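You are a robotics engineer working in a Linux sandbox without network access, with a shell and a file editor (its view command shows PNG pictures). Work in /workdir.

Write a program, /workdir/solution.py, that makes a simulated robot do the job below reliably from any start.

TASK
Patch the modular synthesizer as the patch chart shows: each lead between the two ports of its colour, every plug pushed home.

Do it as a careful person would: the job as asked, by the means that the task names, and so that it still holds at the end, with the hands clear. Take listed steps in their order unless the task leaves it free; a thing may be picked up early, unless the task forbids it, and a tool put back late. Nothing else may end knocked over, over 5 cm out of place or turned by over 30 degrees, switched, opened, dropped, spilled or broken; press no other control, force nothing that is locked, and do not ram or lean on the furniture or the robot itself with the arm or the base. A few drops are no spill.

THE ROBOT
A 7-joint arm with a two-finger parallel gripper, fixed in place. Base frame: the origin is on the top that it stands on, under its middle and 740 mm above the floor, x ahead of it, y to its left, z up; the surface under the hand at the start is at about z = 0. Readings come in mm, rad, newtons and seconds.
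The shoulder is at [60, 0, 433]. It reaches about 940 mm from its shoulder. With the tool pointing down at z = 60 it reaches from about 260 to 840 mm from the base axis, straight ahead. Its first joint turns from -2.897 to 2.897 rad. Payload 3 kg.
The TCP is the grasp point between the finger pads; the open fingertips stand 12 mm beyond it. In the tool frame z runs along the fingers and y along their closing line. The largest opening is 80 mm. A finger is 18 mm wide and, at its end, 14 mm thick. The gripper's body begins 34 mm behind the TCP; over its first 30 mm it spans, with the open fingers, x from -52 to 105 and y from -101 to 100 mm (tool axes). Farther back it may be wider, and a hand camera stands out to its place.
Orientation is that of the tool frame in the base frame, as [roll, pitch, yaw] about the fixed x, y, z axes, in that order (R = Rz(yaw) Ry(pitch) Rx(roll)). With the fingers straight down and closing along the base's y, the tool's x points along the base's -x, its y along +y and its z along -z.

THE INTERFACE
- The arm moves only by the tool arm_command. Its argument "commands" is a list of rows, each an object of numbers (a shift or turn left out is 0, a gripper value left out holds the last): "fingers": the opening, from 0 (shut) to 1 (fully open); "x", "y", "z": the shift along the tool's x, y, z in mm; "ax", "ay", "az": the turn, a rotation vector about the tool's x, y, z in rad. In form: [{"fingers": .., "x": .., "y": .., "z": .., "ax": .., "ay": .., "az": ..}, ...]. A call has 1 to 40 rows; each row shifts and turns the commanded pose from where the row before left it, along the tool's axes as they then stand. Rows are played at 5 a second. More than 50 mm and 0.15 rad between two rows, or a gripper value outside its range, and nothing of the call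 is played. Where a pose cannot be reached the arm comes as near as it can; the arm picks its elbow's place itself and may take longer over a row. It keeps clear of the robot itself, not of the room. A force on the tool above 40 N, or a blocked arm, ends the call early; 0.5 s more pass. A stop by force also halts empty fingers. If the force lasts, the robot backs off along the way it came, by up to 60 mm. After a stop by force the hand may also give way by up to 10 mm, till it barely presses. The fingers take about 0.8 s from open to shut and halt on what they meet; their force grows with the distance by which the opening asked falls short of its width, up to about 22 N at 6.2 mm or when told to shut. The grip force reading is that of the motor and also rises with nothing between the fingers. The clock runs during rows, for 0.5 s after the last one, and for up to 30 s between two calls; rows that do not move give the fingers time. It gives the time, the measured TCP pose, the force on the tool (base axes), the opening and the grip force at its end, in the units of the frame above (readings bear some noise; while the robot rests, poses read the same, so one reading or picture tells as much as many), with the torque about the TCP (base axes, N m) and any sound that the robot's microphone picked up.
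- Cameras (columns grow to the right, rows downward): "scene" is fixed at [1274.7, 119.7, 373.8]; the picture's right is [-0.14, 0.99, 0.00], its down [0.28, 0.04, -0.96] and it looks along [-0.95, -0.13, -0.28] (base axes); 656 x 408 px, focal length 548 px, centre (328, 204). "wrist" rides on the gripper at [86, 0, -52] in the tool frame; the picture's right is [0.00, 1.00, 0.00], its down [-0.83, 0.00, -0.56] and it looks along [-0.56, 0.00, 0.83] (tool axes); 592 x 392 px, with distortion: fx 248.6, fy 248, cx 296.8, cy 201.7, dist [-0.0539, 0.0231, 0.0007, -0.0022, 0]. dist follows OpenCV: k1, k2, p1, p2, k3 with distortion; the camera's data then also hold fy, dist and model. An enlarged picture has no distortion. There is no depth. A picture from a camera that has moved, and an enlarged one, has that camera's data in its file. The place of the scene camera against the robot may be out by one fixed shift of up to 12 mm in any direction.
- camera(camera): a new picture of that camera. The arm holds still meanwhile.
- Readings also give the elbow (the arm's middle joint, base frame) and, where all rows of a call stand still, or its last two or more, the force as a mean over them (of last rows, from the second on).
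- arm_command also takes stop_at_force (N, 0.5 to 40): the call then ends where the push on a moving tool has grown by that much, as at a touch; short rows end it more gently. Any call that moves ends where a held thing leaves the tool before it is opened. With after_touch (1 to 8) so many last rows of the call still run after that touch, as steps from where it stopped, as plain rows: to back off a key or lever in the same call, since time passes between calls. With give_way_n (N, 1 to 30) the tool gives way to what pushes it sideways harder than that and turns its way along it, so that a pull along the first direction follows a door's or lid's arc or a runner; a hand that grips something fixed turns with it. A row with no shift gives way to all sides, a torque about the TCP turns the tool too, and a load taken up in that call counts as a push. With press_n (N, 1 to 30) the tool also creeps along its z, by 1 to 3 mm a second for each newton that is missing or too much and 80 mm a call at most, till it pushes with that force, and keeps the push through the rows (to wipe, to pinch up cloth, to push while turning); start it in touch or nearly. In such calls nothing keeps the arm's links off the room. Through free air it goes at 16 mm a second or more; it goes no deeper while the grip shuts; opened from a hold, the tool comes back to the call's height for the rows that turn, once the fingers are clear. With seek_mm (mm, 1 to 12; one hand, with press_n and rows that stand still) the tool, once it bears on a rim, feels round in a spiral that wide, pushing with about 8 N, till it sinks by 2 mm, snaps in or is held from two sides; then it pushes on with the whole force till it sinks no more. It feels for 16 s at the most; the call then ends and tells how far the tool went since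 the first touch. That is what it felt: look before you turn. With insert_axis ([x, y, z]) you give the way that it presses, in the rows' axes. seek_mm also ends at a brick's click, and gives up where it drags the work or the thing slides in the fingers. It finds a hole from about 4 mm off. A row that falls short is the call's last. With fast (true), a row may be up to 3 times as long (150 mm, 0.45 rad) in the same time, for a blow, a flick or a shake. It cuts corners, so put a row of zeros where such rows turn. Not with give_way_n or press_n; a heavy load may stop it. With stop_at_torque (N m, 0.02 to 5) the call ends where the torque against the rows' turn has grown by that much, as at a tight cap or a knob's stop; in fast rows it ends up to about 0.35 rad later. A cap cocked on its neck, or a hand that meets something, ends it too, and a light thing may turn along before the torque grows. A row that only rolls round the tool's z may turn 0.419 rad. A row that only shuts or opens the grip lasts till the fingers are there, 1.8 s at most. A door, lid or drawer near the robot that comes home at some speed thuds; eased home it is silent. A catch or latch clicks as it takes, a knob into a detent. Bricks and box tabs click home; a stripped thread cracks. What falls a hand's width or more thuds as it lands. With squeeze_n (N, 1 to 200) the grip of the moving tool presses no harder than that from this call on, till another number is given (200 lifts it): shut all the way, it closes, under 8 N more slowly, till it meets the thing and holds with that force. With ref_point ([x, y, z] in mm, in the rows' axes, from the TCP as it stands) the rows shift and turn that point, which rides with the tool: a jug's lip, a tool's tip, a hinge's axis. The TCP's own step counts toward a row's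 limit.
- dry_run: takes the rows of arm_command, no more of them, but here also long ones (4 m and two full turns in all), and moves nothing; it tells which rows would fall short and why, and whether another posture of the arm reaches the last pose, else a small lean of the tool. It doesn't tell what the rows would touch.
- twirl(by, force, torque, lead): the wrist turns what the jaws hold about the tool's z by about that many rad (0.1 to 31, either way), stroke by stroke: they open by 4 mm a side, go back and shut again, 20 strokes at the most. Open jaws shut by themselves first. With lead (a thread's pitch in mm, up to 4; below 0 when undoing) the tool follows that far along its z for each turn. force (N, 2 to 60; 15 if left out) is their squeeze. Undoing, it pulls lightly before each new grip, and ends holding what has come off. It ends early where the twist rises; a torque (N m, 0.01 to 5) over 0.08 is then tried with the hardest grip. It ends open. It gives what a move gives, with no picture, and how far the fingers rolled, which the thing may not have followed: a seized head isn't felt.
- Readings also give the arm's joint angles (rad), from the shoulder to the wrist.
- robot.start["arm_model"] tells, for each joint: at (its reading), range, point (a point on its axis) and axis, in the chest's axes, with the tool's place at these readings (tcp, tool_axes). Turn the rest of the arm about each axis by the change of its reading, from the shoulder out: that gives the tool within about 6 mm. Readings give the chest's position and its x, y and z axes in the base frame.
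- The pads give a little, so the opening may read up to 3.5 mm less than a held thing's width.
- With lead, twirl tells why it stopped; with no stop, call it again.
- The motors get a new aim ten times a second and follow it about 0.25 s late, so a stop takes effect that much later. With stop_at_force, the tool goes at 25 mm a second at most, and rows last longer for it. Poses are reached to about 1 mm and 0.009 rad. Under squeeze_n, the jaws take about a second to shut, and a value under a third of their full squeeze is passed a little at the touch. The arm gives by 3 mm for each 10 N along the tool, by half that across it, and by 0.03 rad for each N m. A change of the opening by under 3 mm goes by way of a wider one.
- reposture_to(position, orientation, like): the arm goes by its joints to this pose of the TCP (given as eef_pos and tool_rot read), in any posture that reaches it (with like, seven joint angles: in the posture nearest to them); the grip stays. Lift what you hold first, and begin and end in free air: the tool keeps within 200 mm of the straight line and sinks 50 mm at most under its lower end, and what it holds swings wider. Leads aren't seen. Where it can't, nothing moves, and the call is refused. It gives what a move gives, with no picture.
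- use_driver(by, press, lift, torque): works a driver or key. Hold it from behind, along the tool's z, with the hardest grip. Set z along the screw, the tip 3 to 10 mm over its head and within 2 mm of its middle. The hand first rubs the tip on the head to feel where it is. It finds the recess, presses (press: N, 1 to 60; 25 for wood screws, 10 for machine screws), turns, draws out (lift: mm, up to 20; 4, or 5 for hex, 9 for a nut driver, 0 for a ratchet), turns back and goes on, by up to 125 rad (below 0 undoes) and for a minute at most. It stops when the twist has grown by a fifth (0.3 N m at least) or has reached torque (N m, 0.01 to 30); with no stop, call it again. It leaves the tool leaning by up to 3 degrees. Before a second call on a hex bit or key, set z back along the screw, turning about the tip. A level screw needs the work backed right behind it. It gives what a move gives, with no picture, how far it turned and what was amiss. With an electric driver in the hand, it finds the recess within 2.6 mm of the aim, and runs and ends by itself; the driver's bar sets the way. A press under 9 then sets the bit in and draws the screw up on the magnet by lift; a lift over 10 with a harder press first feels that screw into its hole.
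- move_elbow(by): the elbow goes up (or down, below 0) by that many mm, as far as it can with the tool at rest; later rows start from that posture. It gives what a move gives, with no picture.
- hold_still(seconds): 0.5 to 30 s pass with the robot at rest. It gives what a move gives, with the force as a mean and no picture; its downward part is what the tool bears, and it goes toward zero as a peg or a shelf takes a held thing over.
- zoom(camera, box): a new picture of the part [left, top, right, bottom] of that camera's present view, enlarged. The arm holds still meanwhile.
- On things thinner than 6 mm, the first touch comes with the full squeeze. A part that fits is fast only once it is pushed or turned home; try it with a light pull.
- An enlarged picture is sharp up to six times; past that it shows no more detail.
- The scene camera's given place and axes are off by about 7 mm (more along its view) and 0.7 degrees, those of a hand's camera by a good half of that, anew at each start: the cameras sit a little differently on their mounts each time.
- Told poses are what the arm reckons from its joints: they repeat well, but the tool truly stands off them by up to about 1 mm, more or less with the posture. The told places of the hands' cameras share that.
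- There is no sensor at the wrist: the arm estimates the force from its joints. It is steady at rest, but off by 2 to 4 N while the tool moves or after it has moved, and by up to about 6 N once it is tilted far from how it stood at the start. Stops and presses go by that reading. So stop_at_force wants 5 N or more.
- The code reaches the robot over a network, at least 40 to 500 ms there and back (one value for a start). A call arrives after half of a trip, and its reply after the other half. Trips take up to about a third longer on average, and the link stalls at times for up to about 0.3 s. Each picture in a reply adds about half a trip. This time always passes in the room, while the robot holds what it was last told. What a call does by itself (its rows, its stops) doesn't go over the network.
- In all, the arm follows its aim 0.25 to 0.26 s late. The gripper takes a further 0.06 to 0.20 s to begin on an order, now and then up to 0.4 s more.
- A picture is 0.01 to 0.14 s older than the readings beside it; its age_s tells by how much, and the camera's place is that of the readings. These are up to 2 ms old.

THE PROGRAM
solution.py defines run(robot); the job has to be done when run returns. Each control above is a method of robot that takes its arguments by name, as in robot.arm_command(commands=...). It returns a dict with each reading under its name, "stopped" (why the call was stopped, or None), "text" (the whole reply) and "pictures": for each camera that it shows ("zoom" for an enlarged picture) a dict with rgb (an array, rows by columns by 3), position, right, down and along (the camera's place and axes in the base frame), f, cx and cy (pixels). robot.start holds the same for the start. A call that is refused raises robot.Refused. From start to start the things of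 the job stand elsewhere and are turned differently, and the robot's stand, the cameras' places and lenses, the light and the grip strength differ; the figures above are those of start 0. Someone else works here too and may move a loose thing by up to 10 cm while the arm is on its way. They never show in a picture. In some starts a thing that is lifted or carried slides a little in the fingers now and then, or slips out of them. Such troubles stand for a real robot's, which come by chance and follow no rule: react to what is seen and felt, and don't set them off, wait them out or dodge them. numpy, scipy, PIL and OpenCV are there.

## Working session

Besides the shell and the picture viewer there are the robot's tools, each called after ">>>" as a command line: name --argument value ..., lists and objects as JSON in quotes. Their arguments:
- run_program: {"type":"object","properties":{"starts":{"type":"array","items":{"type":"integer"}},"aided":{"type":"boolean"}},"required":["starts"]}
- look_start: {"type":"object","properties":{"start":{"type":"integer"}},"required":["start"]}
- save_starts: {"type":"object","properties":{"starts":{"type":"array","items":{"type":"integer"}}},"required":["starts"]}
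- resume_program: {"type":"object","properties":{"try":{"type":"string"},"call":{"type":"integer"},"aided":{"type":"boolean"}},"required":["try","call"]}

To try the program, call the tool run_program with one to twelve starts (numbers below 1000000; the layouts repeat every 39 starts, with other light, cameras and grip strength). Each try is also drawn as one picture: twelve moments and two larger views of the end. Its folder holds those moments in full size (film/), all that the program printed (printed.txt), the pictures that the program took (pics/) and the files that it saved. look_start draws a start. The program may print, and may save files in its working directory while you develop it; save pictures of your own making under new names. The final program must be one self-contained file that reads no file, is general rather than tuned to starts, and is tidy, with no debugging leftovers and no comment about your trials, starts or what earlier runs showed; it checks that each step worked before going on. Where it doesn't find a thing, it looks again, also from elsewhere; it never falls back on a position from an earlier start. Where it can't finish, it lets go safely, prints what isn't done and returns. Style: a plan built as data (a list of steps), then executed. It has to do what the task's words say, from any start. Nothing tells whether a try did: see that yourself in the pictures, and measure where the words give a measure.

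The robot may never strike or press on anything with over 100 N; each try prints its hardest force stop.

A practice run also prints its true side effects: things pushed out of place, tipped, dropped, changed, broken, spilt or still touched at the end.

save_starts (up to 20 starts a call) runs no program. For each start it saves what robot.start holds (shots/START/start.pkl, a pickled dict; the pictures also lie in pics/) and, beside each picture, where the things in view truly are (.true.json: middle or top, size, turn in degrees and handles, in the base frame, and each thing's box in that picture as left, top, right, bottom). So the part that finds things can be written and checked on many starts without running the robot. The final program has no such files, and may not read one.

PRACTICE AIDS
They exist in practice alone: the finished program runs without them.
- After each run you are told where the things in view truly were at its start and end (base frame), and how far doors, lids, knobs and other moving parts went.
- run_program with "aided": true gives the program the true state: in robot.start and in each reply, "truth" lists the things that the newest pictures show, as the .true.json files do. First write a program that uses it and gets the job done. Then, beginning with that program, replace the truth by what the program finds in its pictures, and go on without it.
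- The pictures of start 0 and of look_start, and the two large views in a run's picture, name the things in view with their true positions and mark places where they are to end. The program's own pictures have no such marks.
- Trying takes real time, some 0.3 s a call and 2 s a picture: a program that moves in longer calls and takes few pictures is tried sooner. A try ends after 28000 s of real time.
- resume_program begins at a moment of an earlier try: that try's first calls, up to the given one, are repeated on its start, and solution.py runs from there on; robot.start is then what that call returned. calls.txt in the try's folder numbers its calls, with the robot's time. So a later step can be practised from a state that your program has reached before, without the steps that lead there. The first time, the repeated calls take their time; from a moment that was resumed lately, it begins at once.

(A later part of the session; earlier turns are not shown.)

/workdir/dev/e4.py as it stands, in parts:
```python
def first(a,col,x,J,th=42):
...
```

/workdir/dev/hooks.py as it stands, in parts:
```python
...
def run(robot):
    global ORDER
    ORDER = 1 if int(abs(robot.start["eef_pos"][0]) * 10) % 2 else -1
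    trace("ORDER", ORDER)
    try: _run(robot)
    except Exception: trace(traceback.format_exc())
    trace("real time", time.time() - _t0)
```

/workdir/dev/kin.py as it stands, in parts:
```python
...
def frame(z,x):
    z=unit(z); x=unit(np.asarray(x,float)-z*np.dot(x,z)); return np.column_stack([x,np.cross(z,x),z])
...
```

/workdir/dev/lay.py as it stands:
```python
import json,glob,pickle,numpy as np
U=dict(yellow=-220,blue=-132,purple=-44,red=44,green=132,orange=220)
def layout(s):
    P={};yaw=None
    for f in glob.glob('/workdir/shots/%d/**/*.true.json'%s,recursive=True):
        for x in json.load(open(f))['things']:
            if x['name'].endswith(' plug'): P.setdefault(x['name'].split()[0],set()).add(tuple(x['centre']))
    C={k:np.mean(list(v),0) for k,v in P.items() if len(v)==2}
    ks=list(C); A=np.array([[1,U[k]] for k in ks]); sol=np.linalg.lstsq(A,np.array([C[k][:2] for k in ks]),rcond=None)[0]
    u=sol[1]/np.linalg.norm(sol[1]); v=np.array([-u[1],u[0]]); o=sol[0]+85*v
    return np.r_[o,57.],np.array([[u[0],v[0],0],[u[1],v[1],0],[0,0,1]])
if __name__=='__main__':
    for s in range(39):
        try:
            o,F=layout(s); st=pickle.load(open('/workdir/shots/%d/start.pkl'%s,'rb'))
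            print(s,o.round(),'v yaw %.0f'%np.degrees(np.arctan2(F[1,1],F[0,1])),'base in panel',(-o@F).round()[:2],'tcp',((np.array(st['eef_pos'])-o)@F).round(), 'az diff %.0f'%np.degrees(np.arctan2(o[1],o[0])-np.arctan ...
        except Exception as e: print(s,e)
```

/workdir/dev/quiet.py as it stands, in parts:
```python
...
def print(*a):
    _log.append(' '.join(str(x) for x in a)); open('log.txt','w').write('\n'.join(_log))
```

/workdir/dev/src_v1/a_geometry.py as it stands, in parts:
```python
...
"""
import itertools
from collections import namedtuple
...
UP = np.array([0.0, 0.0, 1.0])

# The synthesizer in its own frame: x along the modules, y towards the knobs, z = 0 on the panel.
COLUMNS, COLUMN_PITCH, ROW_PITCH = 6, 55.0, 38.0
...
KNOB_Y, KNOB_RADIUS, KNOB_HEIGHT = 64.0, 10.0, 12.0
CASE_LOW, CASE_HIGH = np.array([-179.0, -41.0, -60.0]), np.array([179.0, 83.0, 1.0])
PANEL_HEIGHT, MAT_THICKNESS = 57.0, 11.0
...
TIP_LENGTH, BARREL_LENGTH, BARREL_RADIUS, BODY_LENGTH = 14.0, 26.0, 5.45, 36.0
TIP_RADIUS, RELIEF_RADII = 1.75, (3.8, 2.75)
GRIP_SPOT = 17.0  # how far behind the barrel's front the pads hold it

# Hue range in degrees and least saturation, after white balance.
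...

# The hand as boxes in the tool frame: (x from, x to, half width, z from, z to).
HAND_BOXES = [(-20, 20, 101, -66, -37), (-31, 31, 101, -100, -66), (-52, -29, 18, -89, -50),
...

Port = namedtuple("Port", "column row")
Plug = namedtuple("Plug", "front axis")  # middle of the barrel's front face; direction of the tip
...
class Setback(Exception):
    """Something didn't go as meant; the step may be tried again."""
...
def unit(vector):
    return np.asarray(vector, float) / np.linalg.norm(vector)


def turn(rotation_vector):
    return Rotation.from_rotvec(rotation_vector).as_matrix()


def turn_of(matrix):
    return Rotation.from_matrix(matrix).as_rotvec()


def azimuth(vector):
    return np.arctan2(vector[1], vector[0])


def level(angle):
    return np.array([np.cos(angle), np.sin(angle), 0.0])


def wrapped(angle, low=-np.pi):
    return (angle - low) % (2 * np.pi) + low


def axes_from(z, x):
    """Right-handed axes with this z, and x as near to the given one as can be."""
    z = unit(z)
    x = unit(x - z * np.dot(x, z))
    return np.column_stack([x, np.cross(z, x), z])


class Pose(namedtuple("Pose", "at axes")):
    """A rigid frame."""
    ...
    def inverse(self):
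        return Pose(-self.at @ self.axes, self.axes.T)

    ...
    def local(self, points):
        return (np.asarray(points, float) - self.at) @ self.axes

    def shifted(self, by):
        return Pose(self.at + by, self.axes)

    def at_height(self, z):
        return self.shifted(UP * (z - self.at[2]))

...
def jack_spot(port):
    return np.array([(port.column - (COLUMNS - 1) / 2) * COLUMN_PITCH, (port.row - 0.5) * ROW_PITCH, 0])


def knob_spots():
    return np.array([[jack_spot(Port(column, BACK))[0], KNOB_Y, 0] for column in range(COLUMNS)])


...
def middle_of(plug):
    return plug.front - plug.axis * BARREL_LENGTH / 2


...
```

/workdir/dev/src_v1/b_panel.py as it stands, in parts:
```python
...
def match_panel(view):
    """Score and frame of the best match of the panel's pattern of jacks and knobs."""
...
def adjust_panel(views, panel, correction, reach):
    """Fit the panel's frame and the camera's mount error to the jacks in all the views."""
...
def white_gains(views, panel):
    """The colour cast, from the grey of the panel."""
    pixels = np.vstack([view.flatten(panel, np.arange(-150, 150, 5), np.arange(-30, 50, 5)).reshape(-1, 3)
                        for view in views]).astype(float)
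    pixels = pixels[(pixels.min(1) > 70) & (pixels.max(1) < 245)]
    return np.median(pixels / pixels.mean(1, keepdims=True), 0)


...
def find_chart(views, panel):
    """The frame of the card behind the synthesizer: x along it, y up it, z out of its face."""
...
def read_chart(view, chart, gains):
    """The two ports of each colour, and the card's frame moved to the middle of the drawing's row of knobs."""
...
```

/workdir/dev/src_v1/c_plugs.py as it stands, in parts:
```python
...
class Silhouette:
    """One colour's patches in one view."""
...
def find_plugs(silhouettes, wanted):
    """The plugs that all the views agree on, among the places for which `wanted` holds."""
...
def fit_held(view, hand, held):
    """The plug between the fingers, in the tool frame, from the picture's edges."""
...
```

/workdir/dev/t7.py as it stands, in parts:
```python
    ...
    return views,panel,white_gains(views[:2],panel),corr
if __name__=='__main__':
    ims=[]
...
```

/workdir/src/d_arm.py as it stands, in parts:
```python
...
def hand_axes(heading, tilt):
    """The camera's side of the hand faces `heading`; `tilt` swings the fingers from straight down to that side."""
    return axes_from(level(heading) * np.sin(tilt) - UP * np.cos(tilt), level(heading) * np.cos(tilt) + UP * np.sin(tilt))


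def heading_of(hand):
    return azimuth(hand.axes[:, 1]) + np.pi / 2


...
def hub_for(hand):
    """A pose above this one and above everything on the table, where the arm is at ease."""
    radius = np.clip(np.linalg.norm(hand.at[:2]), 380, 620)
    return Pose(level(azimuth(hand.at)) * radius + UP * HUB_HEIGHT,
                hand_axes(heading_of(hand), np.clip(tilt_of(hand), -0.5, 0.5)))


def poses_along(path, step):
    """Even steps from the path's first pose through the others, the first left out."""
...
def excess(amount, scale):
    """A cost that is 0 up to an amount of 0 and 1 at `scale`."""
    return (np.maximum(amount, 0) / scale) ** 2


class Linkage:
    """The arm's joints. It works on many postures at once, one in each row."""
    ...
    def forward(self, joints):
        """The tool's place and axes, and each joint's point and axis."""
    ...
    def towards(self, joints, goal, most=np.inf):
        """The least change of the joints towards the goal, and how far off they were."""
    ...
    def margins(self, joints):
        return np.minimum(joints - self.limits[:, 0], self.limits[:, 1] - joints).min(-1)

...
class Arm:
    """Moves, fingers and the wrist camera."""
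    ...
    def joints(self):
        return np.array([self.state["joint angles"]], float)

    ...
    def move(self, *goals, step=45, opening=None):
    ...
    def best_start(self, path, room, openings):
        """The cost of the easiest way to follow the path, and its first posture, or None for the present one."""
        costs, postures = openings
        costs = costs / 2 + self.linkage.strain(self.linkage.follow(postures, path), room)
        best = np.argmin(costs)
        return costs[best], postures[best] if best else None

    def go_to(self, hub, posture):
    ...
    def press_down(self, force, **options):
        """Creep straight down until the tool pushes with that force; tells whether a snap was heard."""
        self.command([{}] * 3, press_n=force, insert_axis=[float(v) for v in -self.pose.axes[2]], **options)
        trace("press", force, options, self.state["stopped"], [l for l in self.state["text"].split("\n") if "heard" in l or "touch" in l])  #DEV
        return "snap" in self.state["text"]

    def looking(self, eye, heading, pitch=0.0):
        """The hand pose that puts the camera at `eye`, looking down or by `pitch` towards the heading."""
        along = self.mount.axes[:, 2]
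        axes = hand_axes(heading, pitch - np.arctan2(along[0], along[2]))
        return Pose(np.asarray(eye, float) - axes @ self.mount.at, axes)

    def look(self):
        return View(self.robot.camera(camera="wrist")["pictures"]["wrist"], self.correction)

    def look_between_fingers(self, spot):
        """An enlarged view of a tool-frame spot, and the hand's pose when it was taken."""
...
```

View /workdir/view/m.png

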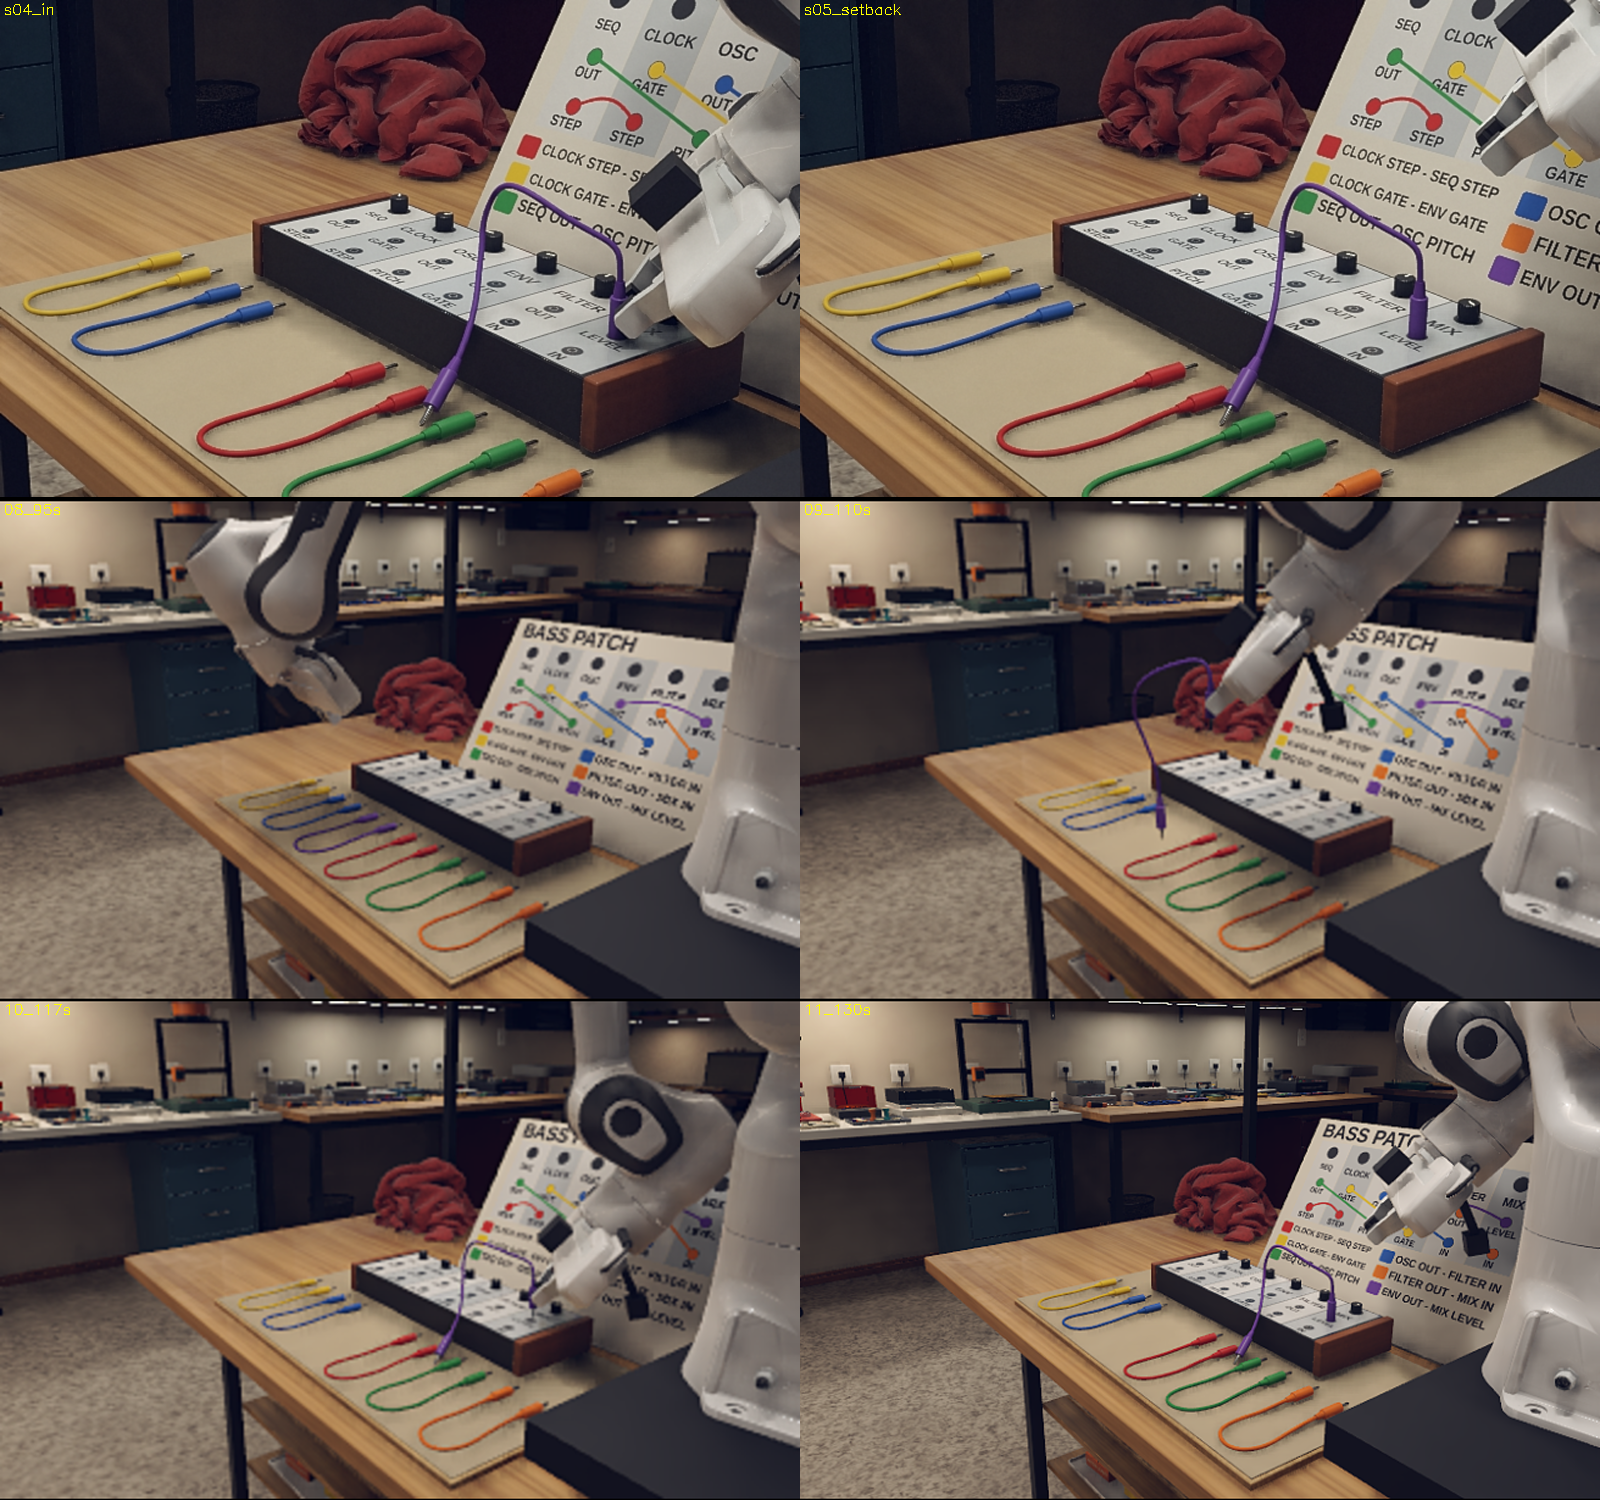

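```bash
cd /workdir; python3 - <<'E'
s=open('src/a_geometry.py').read()
i=s.index("# The hand as boxes"); j=s.index("Port = namedtuple")
s=s[:i]+'''CABLE_LENGTH = 245.0

# The hand as boxes in the tool frame, each from its low to its high corner.
OPENING, FINGER_CORNER = 26.0, np.array([9.0, 12.0])
FINGER_BOXES = np.array([[(-9, y, -37), (9, y + 14, 12)] for y in (OPENING / 2, -OPENING / 2 - 14)])
BODY_BOXES = np.array([[(x0, -half, z0), (x1, half, z1)] for x0, x1, half, z0, z1 in (
    (-20, 20, 101, -66, -37), (-31, 31, 101, -100, -66), (-52, -29, 18, -89, -50), (31, 80, 15, -100, -80),
    (78, 102, 15, -90, -57), (100, 114, 15, -82, -66), (-42, 42, 42, -260, -100))])
HUB_HEIGHT = 350.0

'''+s[j:]
s=s.replace("RELIEF_RADII = 1.75, (3.8, 2.75)\nGRIP_SPOT = 17.0  # how far behind the barrel's front the pads hold it\n","RELIEF_RADII = 1.75, (3.8, 2.75)\nGRIP_SPOT = 17.0  # how far behind the barrel's front the pads hold it\n")
s=s.replace("# The synthesizer in its own frame","# The chart's card, measured from the middle of the knobs in its drawing, with the stand behind it.\nCARD_LOW, CARD_HIGH = np.array([-215.0, -260.0, -160.0]), np.array([215.0, 60.0, 2.0])\n\n# The synthesizer in its own frame")
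open('src/a_geometry.py','w').write(s)
E
cat > src/e_plan.py <<'E'
# ---------------------------------------------------------------- room for the hand

def box_surface(low, high, spacing):
    ticks = [np.linspace(a, b, int(np.ceil((b - a) / spacing)) + 1) for a, b in zip(low, high)]
    points = np.array(list(itertools.product(*ticks)))
    return points[(np.isclose(points, low) | np.isclose(points, high)).any(1)]


def box_distance(points, low, high):
    beyond = np.maximum(low - points, points - high)
    return np.linalg.norm(np.maximum(beyond, 0), axis=-1) + np.minimum(beyond.max(-1), 0)


def beads(start, end, radius):
    """A rod as balls: rows of x, y, z and radius."""
    return np.column_stack([np.linspace(start, end, 6), np.full(6, radius)])


def arch(start, end):
    """Points on a cable that stands between two jacks."""
    t = np.linspace(0, np.pi, 21)[:, None]
    rise = np.sqrt(max(CABLE_LENGTH ** 2 - 1.5 * np.sum((end - start) ** 2), 0)) / 2.25
    return start + (end - start) * (1 - np.cos(t)) / 2 + UP * (BODY_LENGTH + rise * np.sin(t))


BODY_POINTS = np.vstack([box_surface(low, high, 14 if high[2] > -100 else 45) for low, high in BODY_BOXES])
FINGER_POINTS = np.vstack([box_surface(low, high, 9) for low, high in FINGER_BOXES])


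class Room:
    """What the hand and the arm have to keep clear of: blocks, rigid balls and the cables of patched leads."""

    def __init__(self, panel=None, chart=None, filled=(), leads=(), loose=(), floor=MAT_THICKNESS):
        self.panel, base = panel, Pose(np.zeros(3), np.eye(3))
        self.blocks = [(base, [-2000, -2000, -100], [2000, 2000, floor]), (base, [-200, -225, 0], [152, 225, 103]),
                       (base, [-200, -95, 0], [135, 95, 260])]
        self.blocks += [block for block in ((panel, CASE_LOW, CASE_HIGH), (chart, CARD_LOW, CARD_HIGH)) if block[0]]
        if panel:
            self.jacks = [panel.place(jack_spot(port)) for port in filled]
            self.balls = np.vstack(
                [beads(spot, spot + UP * (KNOB_HEIGHT - 6), KNOB_RADIUS) for spot in panel.place(knob_spots())]
                + [beads(spot, spot + UP * BODY_LENGTH, BARREL_RADIUS) for spot in self.jacks]
                + [beads(plug.front, plug.front - plug.axis * BARREL_LENGTH, BARREL_RADIUS) for plug in loose])
            self.cables = np.vstack([[-UP * 999]] + [arch(*panel.place([jack_spot(port) for port in ports])) for ports in leads])

    def gaps(self, points):
        """The distance of each point from the nearest block."""
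        return np.min([box_distance(frame.local(points), low, high) for frame, low, high in self.blocks], axis=0)

    def gap(self, hand, boxes, points):
        balls = box_distance(hand.local(self.balls[:, :3])[:, None], boxes[:, 0], boxes[:, 1]) - self.balls[:, 3:]
        return min(self.gaps(hand.place(points)).min(), balls.min())

    def crowding(self, hand):
        """0 where the hand has ample room, growing as it gets tight, infinite where it would touch a rigid thing."""
        fingers = self.gap(hand, FINGER_BOXES, FINGER_POINTS)
        body = self.gap(hand, BODY_BOXES, BODY_POINTS) if fingers > 0.5 else 0
        if body < 2:
            return np.inf
        cables = box_distance(hand.local(self.cables)[:, None], BODY_BOXES[:, 0], BODY_BOXES[:, 1]).min()
        return excess(14 - body, 5) + excess(5 - fingers, 5) + excess(15 - cables, 12)

    def crowding_along(self, path):
        return max(self.crowding(pose) for pose in poses_along(path, 40))


# ---------------------------------------------------------------- grips and routes

Grip = namedtuple("Grip", "cost plug hand held")
Route = namedtuple("Route", "grip side posture descent carry")

# Angles in degrees between plug and fingers, with their costs. Above 0 the tip points to the camera's side.
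SLANTS = {40: 0.2, 43: 0, 48: 0.3, 54: 0.8, -45: 1.5, -54: 0.8, -62: 0.3, -68: 0.1, -74: 0, -80: 0, -86: 0.1}


def held_plug(slant, depth):
    """A plug in the tool frame, at `slant` to the fingers, whose corner reaches `depth` past its axis."""
    axis = np.array([np.sin(abs(slant)), np.cos(slant)])
    point = FINGER_CORNER * [-1, 1] - depth * np.array([-axis[1], axis[0]])
    enters, leaves = (-FINGER_CORNER[0] - point[0]) / axis[0], np.min((FINGER_CORNER - point) / axis)
    x, z = point + axis * ((enters + leaves) / 2 + GRIP_SPOT)
    return Plug(np.array([x * np.sign(slant), 0, z]), np.array([np.sin(slant), 0, np.cos(slant)]))


def hand_holding(held, plug, side):
    """The hand pose at which `held` coincides with `plug`, the hand leaning out to `side` of it."""
    return Pose(plug.front, axes_from(plug.axis, side)) @ Pose(held.front, axes_from(held.axis, -UP)).inverse()


def hand_over(held, spot, side):
    """The hand pose at which the held plug stands upright with its tip at the spot."""
    return hand_holding(held, Plug(spot + UP * TIP_LENGTH, -UP), side)


def grips_for(plug, room):
    """Ways to take hold of a loose plug."""
    upper = unit(UP - plug.axis * plug.axis[2] + 1e-6)
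    rolls = range(-180, 180, 30) if abs(plug.axis[2]) > 0.7 else (0, -12, 12, -25, 25)
    grips = []
    for (slant, penalty), roll in itertools.product(SLANTS.items(), rolls):
        for depth in (9, 7, 5.2, 4.2, 3.4):
            held = held_plug(np.radians(slant), depth)
            hand = hand_holding(held, plug, turn(plug.axis * np.radians(roll)) @ upper)
            cost = room.crowding(hand)
            if np.isfinite(cost):
                grips.append(Grip(cost + penalty + (9 - depth) / 4 + (roll / 40) ** 2, plug, hand, held))
                break
    return grips


def swing_between(start, goal):
    return wrapped(heading_of(goal) - heading_of(start))


def turned_about(start, yaw, spots):
    """Upright poses along the spots that turn the hand by that yaw."""
    return [Pose(spot, hand_axes(heading_of(start) + yaw * t, 0)) for spot, t in zip(spots, np.linspace(0, 1, len(spots)))]


def free_carries(grip, jack, side, room):
    """Paths for a lead's first plug: lift the lead, set its other end down and draw the plug to above the jack."""
    forwards, lifted = -room.panel.axes[:, 1], [grip.hand.shifted(UP * 40), grip.hand.at_height(190)]
    for angle in np.radians([0, -25, 25, -80]):
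        trail = turn(UP * angle) @ forwards
        landing = jack + trail * 220
        if trail @ side > 0.45 or not 280 < np.linalg.norm(landing[:2]) < 760:
            continue
        drop = room.gaps(landing + UP * 100) - 100
        start = landing + side * 55 - UP * min(drop, PANEL_HEIGHT - MAT_THICKNESS)
        cost = angle ** 2 + sum(excess(45 - np.linalg.norm(np.linspace(jack, landing, 12) - spot, axis=1).min(), 15) for spot in room.jacks)
        for aside in (0, 50):
            halfway = jack + (start - jack) * [0.4, 0.4, 0] + unit(np.cross(UP, trail)) * aside * np.sign(np.cross(UP, trail) @ side)
            laid = [hand_over(grip.held, spot, side) for spot in (start + UP * 190, start + UP * 120, halfway + UP * 40, jack + UP * 25)]
            yaw = swing_between(grip.hand, laid[0])
            if abs(yaw) < 1.9:
                yield cost + aside / 100, lifted + laid
            spots = np.linspace(hub_for(grip.hand).at, hub_for(laid[0]).at, 5) - UP * 40
            for way in (yaw, yaw - np.sign(yaw) * 2 * np.pi):
                if abs(way) > 1.5:
                    yield cost + aside / 100 + 0.5 + (way / 4) ** 2, lifted + turned_about(grip.hand, way, spots) + laid


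def tethered_carries(grip, jack, side, room, anchor):
    """Paths for a lead's second plug, within the cable's reach of the first."""
    forwards = -room.panel.axes[:, 1]
    lifted = grip.hand.shifted(UP * 35 + unit((anchor - grip.plug.front) * [1, 1, 0]) * 8)
    for out, height in itertools.product((0, 70), (55, 160)):
        ending = [hand_over(grip.held, spot, side) for spot in (jack + side * 60 + UP * height, jack + side * 10 + UP * 40, jack + UP * 25)]
        swing = turn_of(ending[0].axes @ lifted.axes.T)
        middle = (lifted.at + ending[0].at) / 2 + forwards * out
        path = [lifted, Pose(middle, turn(swing / 2) @ lifted.axes).at_height(max(ending[0].at[2], lifted.at[2]))] + ending
        span = max(np.linalg.norm(pose.place(grip.held.front - grip.held.axis * BODY_LENGTH) - anchor - UP * BODY_LENGTH) for pose in path)
        yield out / 100 + height / 200 + excess(span - 0.75 * CABLE_LENGTH, 15), path


def way_out(hand, room):
    """From a plug that was let go to a hub."""
    back, farther = (hand.shifted(-hand.axes[:, 2] * by) for by in (45, 130))
    clear = farther if room.crowding(farther) < 0.2 else back.shifted(UP * 70)
    hub = hub_for(clear)
    return [back, clear, Pose((clear.at + hub.at) / 2, clear.axes).at_height(max(clear.at[2], 260)), hub]


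def way_in(hand):
    """From a hub down to a grip; the last pose but one is for a last look at the plug."""
    back = unit(UP - hand.axes[:, 2])
    return [hub_for(hand), hand.shifted(back * 70).at_height(max(hand.at[2] + 80, 220)), hand.shifted(back * 70), hand]


def plan_route(arm, room, plugs, jack, anchor):
    """The best way to grip one of the plugs and bring it to the jack; `anchor` is the jack of its other end, if any."""
    sides = [turn(UP * angle) @ room.panel.axes[:, 1] for angle in np.radians(np.arange(0, 360, 10))]
    standing, options = {}, []
    for grip in (grip for plug in plugs for grip in grips_for(plug, room)):
        kind = tuple(grip.held.front)
        if kind not in standing:
            standing[kind] = [room.crowding(hand_over(grip.held, jack - UP * TIP_LENGTH, side)) for side in sides]
        for side, crowding in zip(sides, standing[kind]):
            if np.isfinite(crowding):
                twist = swing_between(grip.hand, hand_over(grip.held, jack, side))
                options.append((grip.cost + crowding + (twist / (2.0 if anchor is None else 1.0)) ** 2, grip, side))
    best, openings, failures = (np.inf, None), {}, []
    tried = 0  #DEV
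    for cost, grip, side in sorted(options, key=lambda option: option[0]):
        like = np.r_[grip.hand.at / 100, grip.hand.axes.ravel(), side]
        if cost >= best[0] or len(failures) >= (25 if best[1] else 120):
            break
        if any(np.abs(like - other).max() < 0.16 for other in failures):
            continue
        failures.append(like)
        descent = way_in(grip.hand)
        if id(grip) not in openings:
            openings[id(grip)] = arm.openings(descent[0], room), room.crowding_along(descent[1:3])
        seated = hand_over(grip.held, jack - UP * TIP_LENGTH, side)
        leaving = [seated] + way_out(seated, room)
        carries = free_carries(grip, jack, side, room) if anchor is None else tethered_carries(grip, jack, side, room, anchor)
        for extra, carry in sorted(carries, key=lambda item: item[0]):
            total = cost + extra + openings[id(grip)][1]
            if total < best[0]:
                total += room.crowding_along(carry) + room.crowding_along(leaving[1:4])
            if total < best[0]:
                tried += 1  #DEV
                strain, posture = arm.best_start(descent + carry + leaving, room, openings[id(grip)][0])
                if total + strain < best[0]:
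                    best = (total + strain, Route(grip, side, posture, descent, carry))
                    parts = (grip.cost, cost - grip.cost, extra, total - cost - extra, strain)  #DEV
    if best[1] is None:
        raise Setback("no way was found to grip the plug and bring it to its jack")
    trace("route", "slant %.0f" % np.degrees(np.arctan2(best[1].grip.held.axis[0], best[1].grip.held.axis[2])), "lean %.0f" % np.degrees(wrapped(azimuth(best[1].side) - azimuth(room.panel.axes[:, 1]))), "cost", np.array(parts), "n", len(failures), tried, "keys", len(best[1].carry), "via", room.panel.local(best[1].carry[-4].at).round(), "rep" if best[1].posture is not None else "")  #DEV
    return best[1]


E
cat > src/f_job.py <<'E'
# ---------------------------------------------------------------- the job

Step = namedtuple("Step", "action arguments")


class Job:
    """What is known of the scene, and the actions that the plan's steps name."""

    def __init__(self, robot):
        self.arm = Arm(robot)
        self.panel = self.chart = self.gains = None
        self.patch = {}    # colour -> its two ports
        self.filled = {}   # port -> colour
        self.loose = {}    # colour -> loose plugs as last seen

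    def jack(self, port):
        return self.panel.place(jack_spot(port))

    @property
    def backwards(self):
        return azimuth(self.panel.axes[:, 1])

    def room(self, but=None):
        leads = [ports for ports in self.patch.values() if all(port in self.filled for port in ports)]
        loose = [plug for colour, plugs in self.loose.items() if colour != but for plug in plugs]
        bottoms = [min(plug.front[2], middle_of(plug)[2]) - BARREL_RADIUS for plug in self.loose.get(but, [])]
        floor = 0.0 if bottoms and max(bottoms) < MAT_THICKNESS / 2 else MAT_THICKNESS
        return Room(self.panel, self.chart, self.filled, leads, loose, floor + (self.panel.at[2] - PANEL_HEIGHT if self.panel else 0))

    def look_from(self, poses):
        """A view from each of the poses; the arm comes and goes by way of a hub."""
        arm, room = self.arm, self.room()
        path = [pose if pose.at[2] > HUB_HEIGHT else hub_for(pose) for pose in (poses[0], poses[-1])]
        cost, posture = arm.best_start(path[:1] + poses + path[1:], room, arm.openings(path[0], room))
        if not np.isfinite(cost):
            raise Setback("a viewpoint is out of reach")
        views = []
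        if posture is not None or arm.strain([poses[0].at_height(path[0].at[2])] + poses + path[1:], room) > cost + 0.5:
            arm.go_to(path[0], posture)
        else:
            arm.move(poses[0].at_height(path[0].at[2]), opening=0)
        for pose in poses:
            arm.move(pose, opening=0)
            views.append(arm.look())
        arm.move(path[1])
        return views

    # -- survey

    def find_panel(self):
        arm = self.arm
        arm.move(arm.pose.at_height(max(arm.pose.at[2], HUB_HEIGHT)), opening=0)
        facing, best = azimuth(arm.pose.at), (0.0, None)
        for offset in np.radians([0, -45, 45, -90, 90]):
            bearing = np.clip(facing + offset, -2.4, 2.4)
            view, = self.look_from([Pose(level(bearing) * 370 + UP * 450, hand_axes(bearing + np.pi, 0.1))])
            best = max(best, match_panel(view), key=lambda match: match[0])
            trace("match", best[0], best[1] and best[1].at)  #DEV
            if best[0] > 0.66:
                break
        if best[0] < 0.5:
            raise Setback("the synthesizer wasn't found")
        view, = self.look_from([arm.looking(best[1].at + UP * 330, azimuth(best[1].at) + np.pi)])
        score, panel = match_panel(view)
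        trace("match", score, panel and panel.at)  #DEV
        if score < 0.55:
            raise Setback("the synthesizer wasn't found")
        self.panel = panel
        return view

    def survey(self):
        arm = self.arm
        views = [self.find_panel()]
        views += self.look_from([arm.looking(self.panel.place(eye), self.backwards + swing, pitch) for eye, swing, pitch in (
            ((0, -70, 290), 0, 0), ((90, -70, 300), 0.25, 0.65), ((0, -20, 330), 0, 0.75), ((-90, -70, 300), -0.25, 0.65),
            ((-130, -110, 270), -0.3, 0.15), ((130, -110, 270), 0.3, 0.15))])
        for reach in (14, 4):
            self.panel, arm.correction = adjust_panel(views, self.panel, arm.correction, reach)
        self.gains = white_gains(views[:2], self.panel)
        face, readings = find_chart(views[2:5], self.panel), []
        for view in views[2:5]:
            with contextlib.suppress(Setback):
                readings.append(read_chart(view, face, self.gains))
        if not readings or any(patch != readings[0][0] for patch, _ in readings):
            raise Setback("the chart couldn't be read")
        self.patch, self.chart = readings[0]
        for colour in self.patch:
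            self.loose[colour] = self.loose_plugs([views[1]] + views[5:], colour)[0]
            trace(colour, [self.panel.local(p.front) for p in self.loose[colour]])  #DEV

    # -- finding loose plugs

    def loose_plugs(self, views, colour):
        taken = [self.jack(port) + UP * 18 for port, owner in self.filled.items() if owner == colour]

        def wanted(points):
            height = points[..., 2] - self.panel.at[2]
            free = [np.linalg.norm(points - spot, axis=-1) > 22 for spot in taken]
            return np.all([height > -PANEL_HEIGHT, height < 90, self.chart.local(points)[..., 2] > 10] + free, axis=0)

        silhouettes = [Silhouette(view, colour, self.gains) for view in views]
        return [plug for plug in find_plugs(silhouettes, wanted) if wanted(middle_of(plug))], silhouettes

    def viewpoints(self, spot):
        """Three poses for a look at the spot from above, clear of the patched leads."""
        middle = self.panel.local(level(azimuth(spot)) * np.clip(np.linalg.norm(spot[:2]), 420, 640))
        height = 200 if middle[1] < -70 else 270
        return [self.arm.looking(self.panel.place([middle[0] + aside, min(middle[1], 0) + ahead, height + up]), self.backwards)
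                for aside, ahead, up in ((-85, 10, 0), (0, -55, 35), (85, 10, 0))]

    def search(self, colour, spot):
        """The loose plugs of that colour: first where they are expected, then all about the synthesizer."""
        for place in [spot] + [self.panel.place([x, y, -46]) for y in (-130, 0) for x in (0, -170, 170)]:
            poses = self.viewpoints(place)
            poses.sort(key=lambda pose: pose.at @ unit((poses[2].at - poses[0].at)) * np.sign((place - self.arm.pose.at) @ self.panel.axes[:, 0]))
            plugs, silhouettes = self.loose_plugs(self.look_from(poses), colour)
            if plugs:
                self.loose[colour] = plugs
                return plugs, silhouettes
        raise Setback(f"no loose {colour} plug was found")

    # -- one plug

    def pick(self, colour, route, silhouettes):
        arm, (_, plug, hand, held) = self.arm, route.grip
        arm.go_to(route.descent[0], route.posture)
        arm.move(*route.descent[1:-1], opening=OPENING)
        closer, shares = fit_plug(silhouettes + [Silhouette(arm.look(), colour, self.gains)], plug)
        trace("pick", colour, self.panel.local(plug.front), plug.axis @ self.panel.axes, "refit", closer.front - plug.front, shares, "held", held.front)  #DEV
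        if shares[-1] < 0.5:
            raise Setback(f"the {colour} plug has moved")
        hand = hand_holding(held, closer, -hand.axes[:, 2])
        arm.move(hand.shifted(unit(arm.pose.at - hand.at) * 14), step=25)
        arm.move(hand, step=8)
        snapshot(self, "grip")  #DEV
        arm.fingers(0)
        trace("grip", arm.opening, arm.pose.at - hand.at)  #DEV
        if not 8.3 < arm.opening < 12:
            raise Setback(f"the fingers missed the {colour} plug's barrel")

    def measure(self, colour, held):
        if self.arm.opening < 7:
            raise Setback(f"the {colour} plug slipped out of the fingers")
        return fit_held(*self.arm.look_between_fingers(held.front - held.axis * 10), held)

    def insert(self, colour, port, held, side):
        arm, jack = self.arm, self.jack(port)

        def gap():
            return arm.pose.place(held.front) - jack

        for seek in (4, 5, 7):
            held = self.measure(colour, held)
            arm.move(hand_over(held, jack + UP * 10, side), step=12)
            arm.move(hand_over(held, jack + UP * 2.5, side), step=8)
            snapshot(self, "aim")  #DEV
            before = gap()  #DEV
            snapped = arm.press_down(15, seek_mm=seek)
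            trace("seek", before @ self.panel.axes, gap() @ self.panel.axes, snapped)  #DEV
            if gap()[2] < 9 and (not snapped or gap()[2] > 0.8):
                snapped |= arm.press_down(24)
                trace("push", gap() @ self.panel.axes, snapped)  #DEV
            if gap()[2] < (2.5 if snapped else 1.0):
                return
            arm.move(arm.pose.shifted(UP * (TIP_LENGTH + 25 - gap()[2])), step=12)
        raise Setback(f"the {colour} plug didn't go home")

    def plug_in(self, colour, port):
        arm, jack = self.arm, self.jack(port)
        other = next(p for p in self.patch[colour] if p != port)
        anchor = self.jack(other) if other in self.filled else None
        spot = np.mean([middle_of(p) for p in self.loose[colour]] or [self.panel.place([0, -100, -46])], axis=0)
        plugs, silhouettes = self.search(colour, spot)
        room = self.room(but=colour)
        route = plan_route(arm, room, plugs, jack, anchor)
        self.pick(colour, route, silhouettes)
        arm.move(*route.carry[:-4], step=25)
        snapshot(self, "carry")  #DEV
        arm.move(*route.carry[-4:], step=18)
        self.insert(colour, port, route.grip.held, route.side)
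        self.filled[port] = colour
        trail = unit((route.carry[-4].at - route.side * 55 - jack) * [1, 1, 0])
        self.loose[colour] = [Plug(jack + trail * 150 - UP * 30, trail)] if anchor is None else []
        snapshot(self, "in")  #DEV
        arm.fingers(OPENING)
        leaving = way_out(arm.pose, room)
        arm.move(leaving[0], step=15)
        arm.move(*leaving[1:], step=35)
        snapshot(self, "done")  #DEV

    def park(self):
        self.look_from(self.viewpoints(self.panel.at))

    def recover(self):
        arm = self.arm
        with contextlib.suppress(Setback):
            arm.fingers(OPENING)
            if self.chart and arm.pose.at[2] < HUB_HEIGHT - 20:
                arm.move(*way_out(arm.pose, self.room()), step=25)


def build_plan(patch):
    """Work from the right end to the left, each lead's back-row plug first."""
    plan = []
    for colour, ports in sorted(patch.items(), key=lambda item: (-item[1][1].column, item[1][0].column)):
        for port in sorted(ports, key=lambda port: (-port.row, -abs(jack_spot(port)[0]))):
            plan.append(Step("plug_in", (colour, port)))
    return plan + [Step("park", ())]


def attempt(job, step, tries=3):
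    for _ in range(tries):
        try:
            trace("STEP", step, job.arm.state["clock"])  #DEV
            return getattr(job, step.action)(*step.arguments) or True
        except Setback as setback:
            trace("SETBACK", setback)  #DEV
            snapshot(job, "setback")  #DEV
            job.recover()
    return False


def run(robot):
    job = Job(robot)
    if not attempt(job, Step("survey", ())):
        print("not done: survey")
        return
    for step in build_plan(job.patch):
        if not attempt(job, step):
            print("not done:", step)
            break
E
sed -i 's/^import itertools$/import contextlib\nimport itertools/' src/a_geometry.py
python3 - <<'E'
s=open('/workdir/dev/hooks.py').read()
s=s.replace("""    global ORDER
    ORDER = 1 if int(abs(robot.start["eef_pos"][0]) * 10) % 2 else -1
    trace("ORDER", ORDER)
""","")
open('/workdir/dev/hooks.py','w').write(s)
E
cat > dev/mock.py <<'E'
"""offline mock: kinematics + planning only. usage: mock.py starts..."""
exec(open('/workdir/dev/offline.py').read())
VERB=os.environ.get('V')
def trace(*a):
    if a[0] in ('route','SETBACK') or VERB: print('   ',*[round(float(x),2) if isinstance(x,(float,np.floating)) else x for x in a])
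def snapshot(*a): pass
PATCH=dict(red=((0,0),(1,0)),orange=((4,1),(5,0)),yellow=((1,1),(3,0)),green=((0,1),(2,0)),blue=((2,1),(4,0)),purple=((3,1),(5,1)))
U=dict(yellow=-220,blue=-132,purple=-44,red=44,green=132,orange=220)
class Fake:
    class Refused(Exception): pass
    def __init__(s,st): s.start=st; s.L=Linkage(st); s.q=np.array([st['joint angles']]); s.t=0; s.w=80; s.worst=9
    def state(s):
        at,ax,_,_=s.L.forward(s.q); return dict(eef_pos=at[0],tool_rot=Rotation.from_matrix(ax[0]).as_euler('xyz'),stopped=None,text='snap',clock=s.t,gripper_width=9.6,ft_force=[0,0,0],**{'joint angles':s.q[0]})
    def arm_command(s,commands,**o):
        at,ax,_,_=s.L.forward(s.q); p=Pose(at[0],ax[0])
        if 'press_n' in o: p=p.shifted(-UP*16.5); s.t+=4
        for r in commands:
            p=p@Pose(np.array([r.get(k,0) for k in 'xyz']),turn([r.get(k,0) for k in ('ax','ay','az')]))
            for _ in range(2): s.q=s.L.towards(s.q,p)[0]
            s.worst=min(s.worst,s.L.margins(s.q)[0]); s.t+=.2
        s.t+=.8; return s.state()
    def reposture_to(s,position,orientation,like): s.q=np.array([like]); s.t+=5; return s.state()
def mock(start,rng):
    st=pickle.load(open('/workdir/shots/%d/start.pkl'%start,'rb')); o,F=layout(start); panel=Pose(o,F); r=Fake(st); job=Job(r)
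    job.arm.look=lambda:None
    job.arm.move(job.arm.pose.at_height(350)); b=azimuth(job.arm.pose.at)
    job.look_from([Pose(level(b)*370+UP*450,hand_axes(b+np.pi,.1))]); job.look_from([job.arm.looking(o+UP*330,azimuth(o)+np.pi)])
    job.panel=panel
    job.look_from([job.arm.looking(panel.place(eye),job.backwards+sw,pi) for eye,sw,pi in (((0,-70,290),0,0),((90,-70,300),.25,.65),((0,-20,330),0,.75),((-90,-70,300),-.25,.65),((-130,-110,270),-.3,.15),((130,-110,270),.3,.15))])
    n=F@unit([rng.uniform(-.09,.03),-.86,.5]); job.chart=Pose(panel.place([rng.uniform(45,80),rng.uniform(242,251),160]),axes_from(n,np.cross(UP,n)))
    job.patch={c:tuple(Port(*p) for p in v) for c,v in PATCH.items()}
    job.loose={c:[Plug(panel.place([u+d,-74,-40.5]),F[:,1]) for d in (-22,22)] for c,u in U.items()}
    def loose_plugs(views,colour):
        P=job.loose[colour]
        if len(P)==2: return P,[]
        a=next(job.jack(p) for p,c in job.filled.items() if c==colour); tr=turn(UP*rng.uniform(-.25,.25))@P[0].axis; at=a+tr*rng.uniform(125,180); inc=np.radians(rng.uniform(15,55))
        l=panel.local(at); at[2]=(57 if abs(l[0])<179 and -41<l[1]<83 else 11)+1.5; ax=turn(UP*rng.uniform(-.5,.5))@tr*np.cos(inc)-UP*np.sin(inc)
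        return [Plug(at-ax*14,ax)],[]
    job.loose_plugs=loose_plugs; job.measure=lambda c,h:h
    global fit_plug,Silhouette
    fit_plug=lambda s,p:(p,[1]); Silhouette=lambda *a:None
    for step in build_plan(job.patch):
        t=time.time(); r.worst=9; t0=r.t
        if step.arguments: print('%-6s %d%s'%(step.arguments[0],step.arguments[1][0],'FB'[step.arguments[1][1]]),end='')
        try: getattr(job,step.action)(*step.arguments)
        except Setback as e:
            print('  FAIL',e); job.filled[step.arguments[1]]=step.arguments[0]; job.loose[step.arguments[0]]=[Plug(job.jack(step.arguments[1])-F[:,1]*150,-F[:,1])]
        if r.worst<.08 or time.time()-t>6: print('       margin %.2f cpu %.1f'%(r.worst,time.time()-t))
    print('sim time',round(r.t))
if __name__=='__main__':
    for s in sys.argv[1:]:
        print('== start',s); mock(int(s),np.random.default_rng(int(s)))
E
time python3 dev/mock.py 6 10
```

```text
== start 6
purple 5BTraceback (most recent call last):
  File "/workdir/dev/mock.py", line 52, in <module>
    print('== start',s); mock(int(s),np.random.default_rng(int(s)))
                         ~~~~^^^^^^^^^^^^^^^^^^^^^^^^^^^^^^^^^^^^^^
  File "/workdir/dev/mock.py", line 45, in mock
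    try: getattr(job,step.action)(*step.arguments)
         ~~~~~~~~~~~~~~~~~~~~~~~~^^^^^^^^^^^^^^^^^
  File "<string>", line 1100, in plug_in
  File "<string>", line 1042, in search
  File "<string>", line 1042, in <lambda>
IndexError: list index out of range

real	0m0.545s
user	0m0.599s
sys	0m0.071s
```

```bash
cd /workdir; python3 - <<'E'
s=open('src/f_job.py').read()
s=s.replace("""            poses = self.viewpoints(place)
            poses.sort(key=lambda pose: pose.at @ unit((poses[2].at - poses[0].at)) * np.sign((place - self.arm.pose.at) @ self.panel.axes[:, 0]))
            plugs, silhouettes = self.loose_plugs(self.look_from(poses), colour)
""","""            plugs, silhouettes = self.loose_plugs(self.look_from(self.viewpoints(place)), colour)
""")
s=s.replace("""        return [self.arm.looking(self.panel.place([middle[0] + aside, min(middle[1], 0) + ahead, height + up]), self.backwards)
                for aside, ahead, up in ((-85, 10, 0), (0, -55, 35), (85, 10, 0))]
""","""        first = 85 if self.panel.local(self.arm.pose.at)[0] > middle[0] else -85
        return [self.arm.looking(self.panel.place([middle[0] + aside, min(middle[1], 0) + ahead, height + up]), self.backwards)
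                for aside, ahead, up in ((first, 10, 0), (0, -55, 35), (-first, 10, 0))]
""")
open('src/f_job.py','w').write(s)
E
time python3 dev/mock.py 6 10
```

```text
== start 6
purple 5B    route slant 40 lean 40 cost [3.29 0.83 0.   0.   0.42] n 18 51 keys 6 via [  95. -151.  178.] 
purple 3B    route slant -62 lean -180 cost [0.39 0.3  0.28 0.   0.68] n 25 37 keys 5 via [ 73. -88.  89.] 
orange 4B    route slant 43 lean 40 cost [1.89 8.7  0.69 1.99 1.37] n 17 38 keys 6 via [ -53. -130.  177.] rep
orange 5F    route slant -74 lean 170 cost [ 1.35  0.6   0.28 -0.    0.29] n 6 5 keys 5 via [ 75. -92.  89.] 
blue   2B    route slant 43 lean 40 cost [1.89 0.72 0.   0.   0.63] n 2 8 keys 6 via [ -70. -151.  177.] 
blue   4F    route slant -68 lean -170 cost [0.1  0.09 0.28 0.   0.54] n 21 13 keys 5 via [ 38. -84.  88.] 
yellow 1B    route slant 43 lean 40 cost [1.89 0.72 0.   0.   1.6 ] n 14 51 keys 6 via [-125. -151.  177.] rep
yellow 3F    route slant -68 lean -170 cost [0.47 0.04 0.28 0.   0.32] n 6 3 keys 5 via [-22. -79.  88.] 
green  0B    route slant 43 lean 30 cost [1.89 0.17 0.   0.   0.62] n 16 40 keys 6 via [-170. -144.  177.] 
green  2F    route slant -68 lean 170 cost [0.1  0.04 0.28 0.   0.46] n 6 4 keys 5 via [-87. -94.  88.] 
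red    0F    route slant 43 lean 130 cost [1.89 1.39 1.23 0.   2.29] n 25 296 keys 11 via [ -95. -261.  177.] rep
       margin 0.28 cpu 16.8
red    1F    route slant -68 lean -170 cost [0.1  0.03 0.28 0.   0.46] n 25 29 keys 5 via [ -74. -113.   88.] 
sim time 486
== start 10
purple 5B    route slant 43 lean 40 cost [1.89 0.85 0.   0.   1.69] n 25 331 keys 6 via [  95. -151.  177.] rep
       margin 0.23 cpu 19.1
purple 3B    route slant -62 lean -180 cost [1.61 0.3  0.28 0.   0.54] n 2 3 keys 5 via [ 68. -70.  89.] 
orange 4B    route slant -62 lean -170 cost [2.05 2.88 8.08 0.   2.65] n 25 68 keys 11 via [-123.  -84.  223.] rep
orange 5F    route slant 43 lean 170 cost [0.   0.6  0.28 0.   1.53] n 25 51 keys 5 via [ 45. -54.  88.] rep
blue   2B    route slant 43 lean 140 cost [1.89 1.59 1.06 0.   4.57] n 25 30 keys 11 via [  23. -231.  177.] rep
       margin 0.07 cpu 2.3
blue   4F    route slant -68 lean -170 cost [0.1  0.22 0.28 0.   1.13] n 25 24 keys 5 via [ 50. -95.  88.] rep
yellow 1B    route slant 40 lean 40 cost [3.29 1.21 0.69 0.   5.19] n 25 64 keys 6 via [ -32. -130.  178.] rep
yellow 3F    route slant -74 lean -180 cost [0.02 0.08 0.28 0.   1.  ] n 7 8 keys 5 via [  7. -73.  87.] rep
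green  0B    route slant 43 lean 30 cost [1.89 0.17 0.69 0.84 4.36] n 25 94 keys 6 via [ -77. -124.  177.] rep
       margin 0.17 cpu 7.3
green  2F    route slant -80 lean -180 cost [0.   0.19 0.28 0.   0.95] n 10 11 keys 5 via [-48. -76.  87.] rep
red    0F    route slant 40 lean -120 cost [ 3.29  7.41  2.   11.01  2.01] n 55 88 keys 11 via [-174. -251.  194.] rep
       margin 0.19 cpu 9.0
red    1F    route slant -68 lean 170 cost [0.22 0.01 0.28 0.   2.33] n 25 75 keys 5 via [-122. -111.   88.] 
sim time 538
real	1m30.708s
user	1m30.529s
sys	0m0.364s
```

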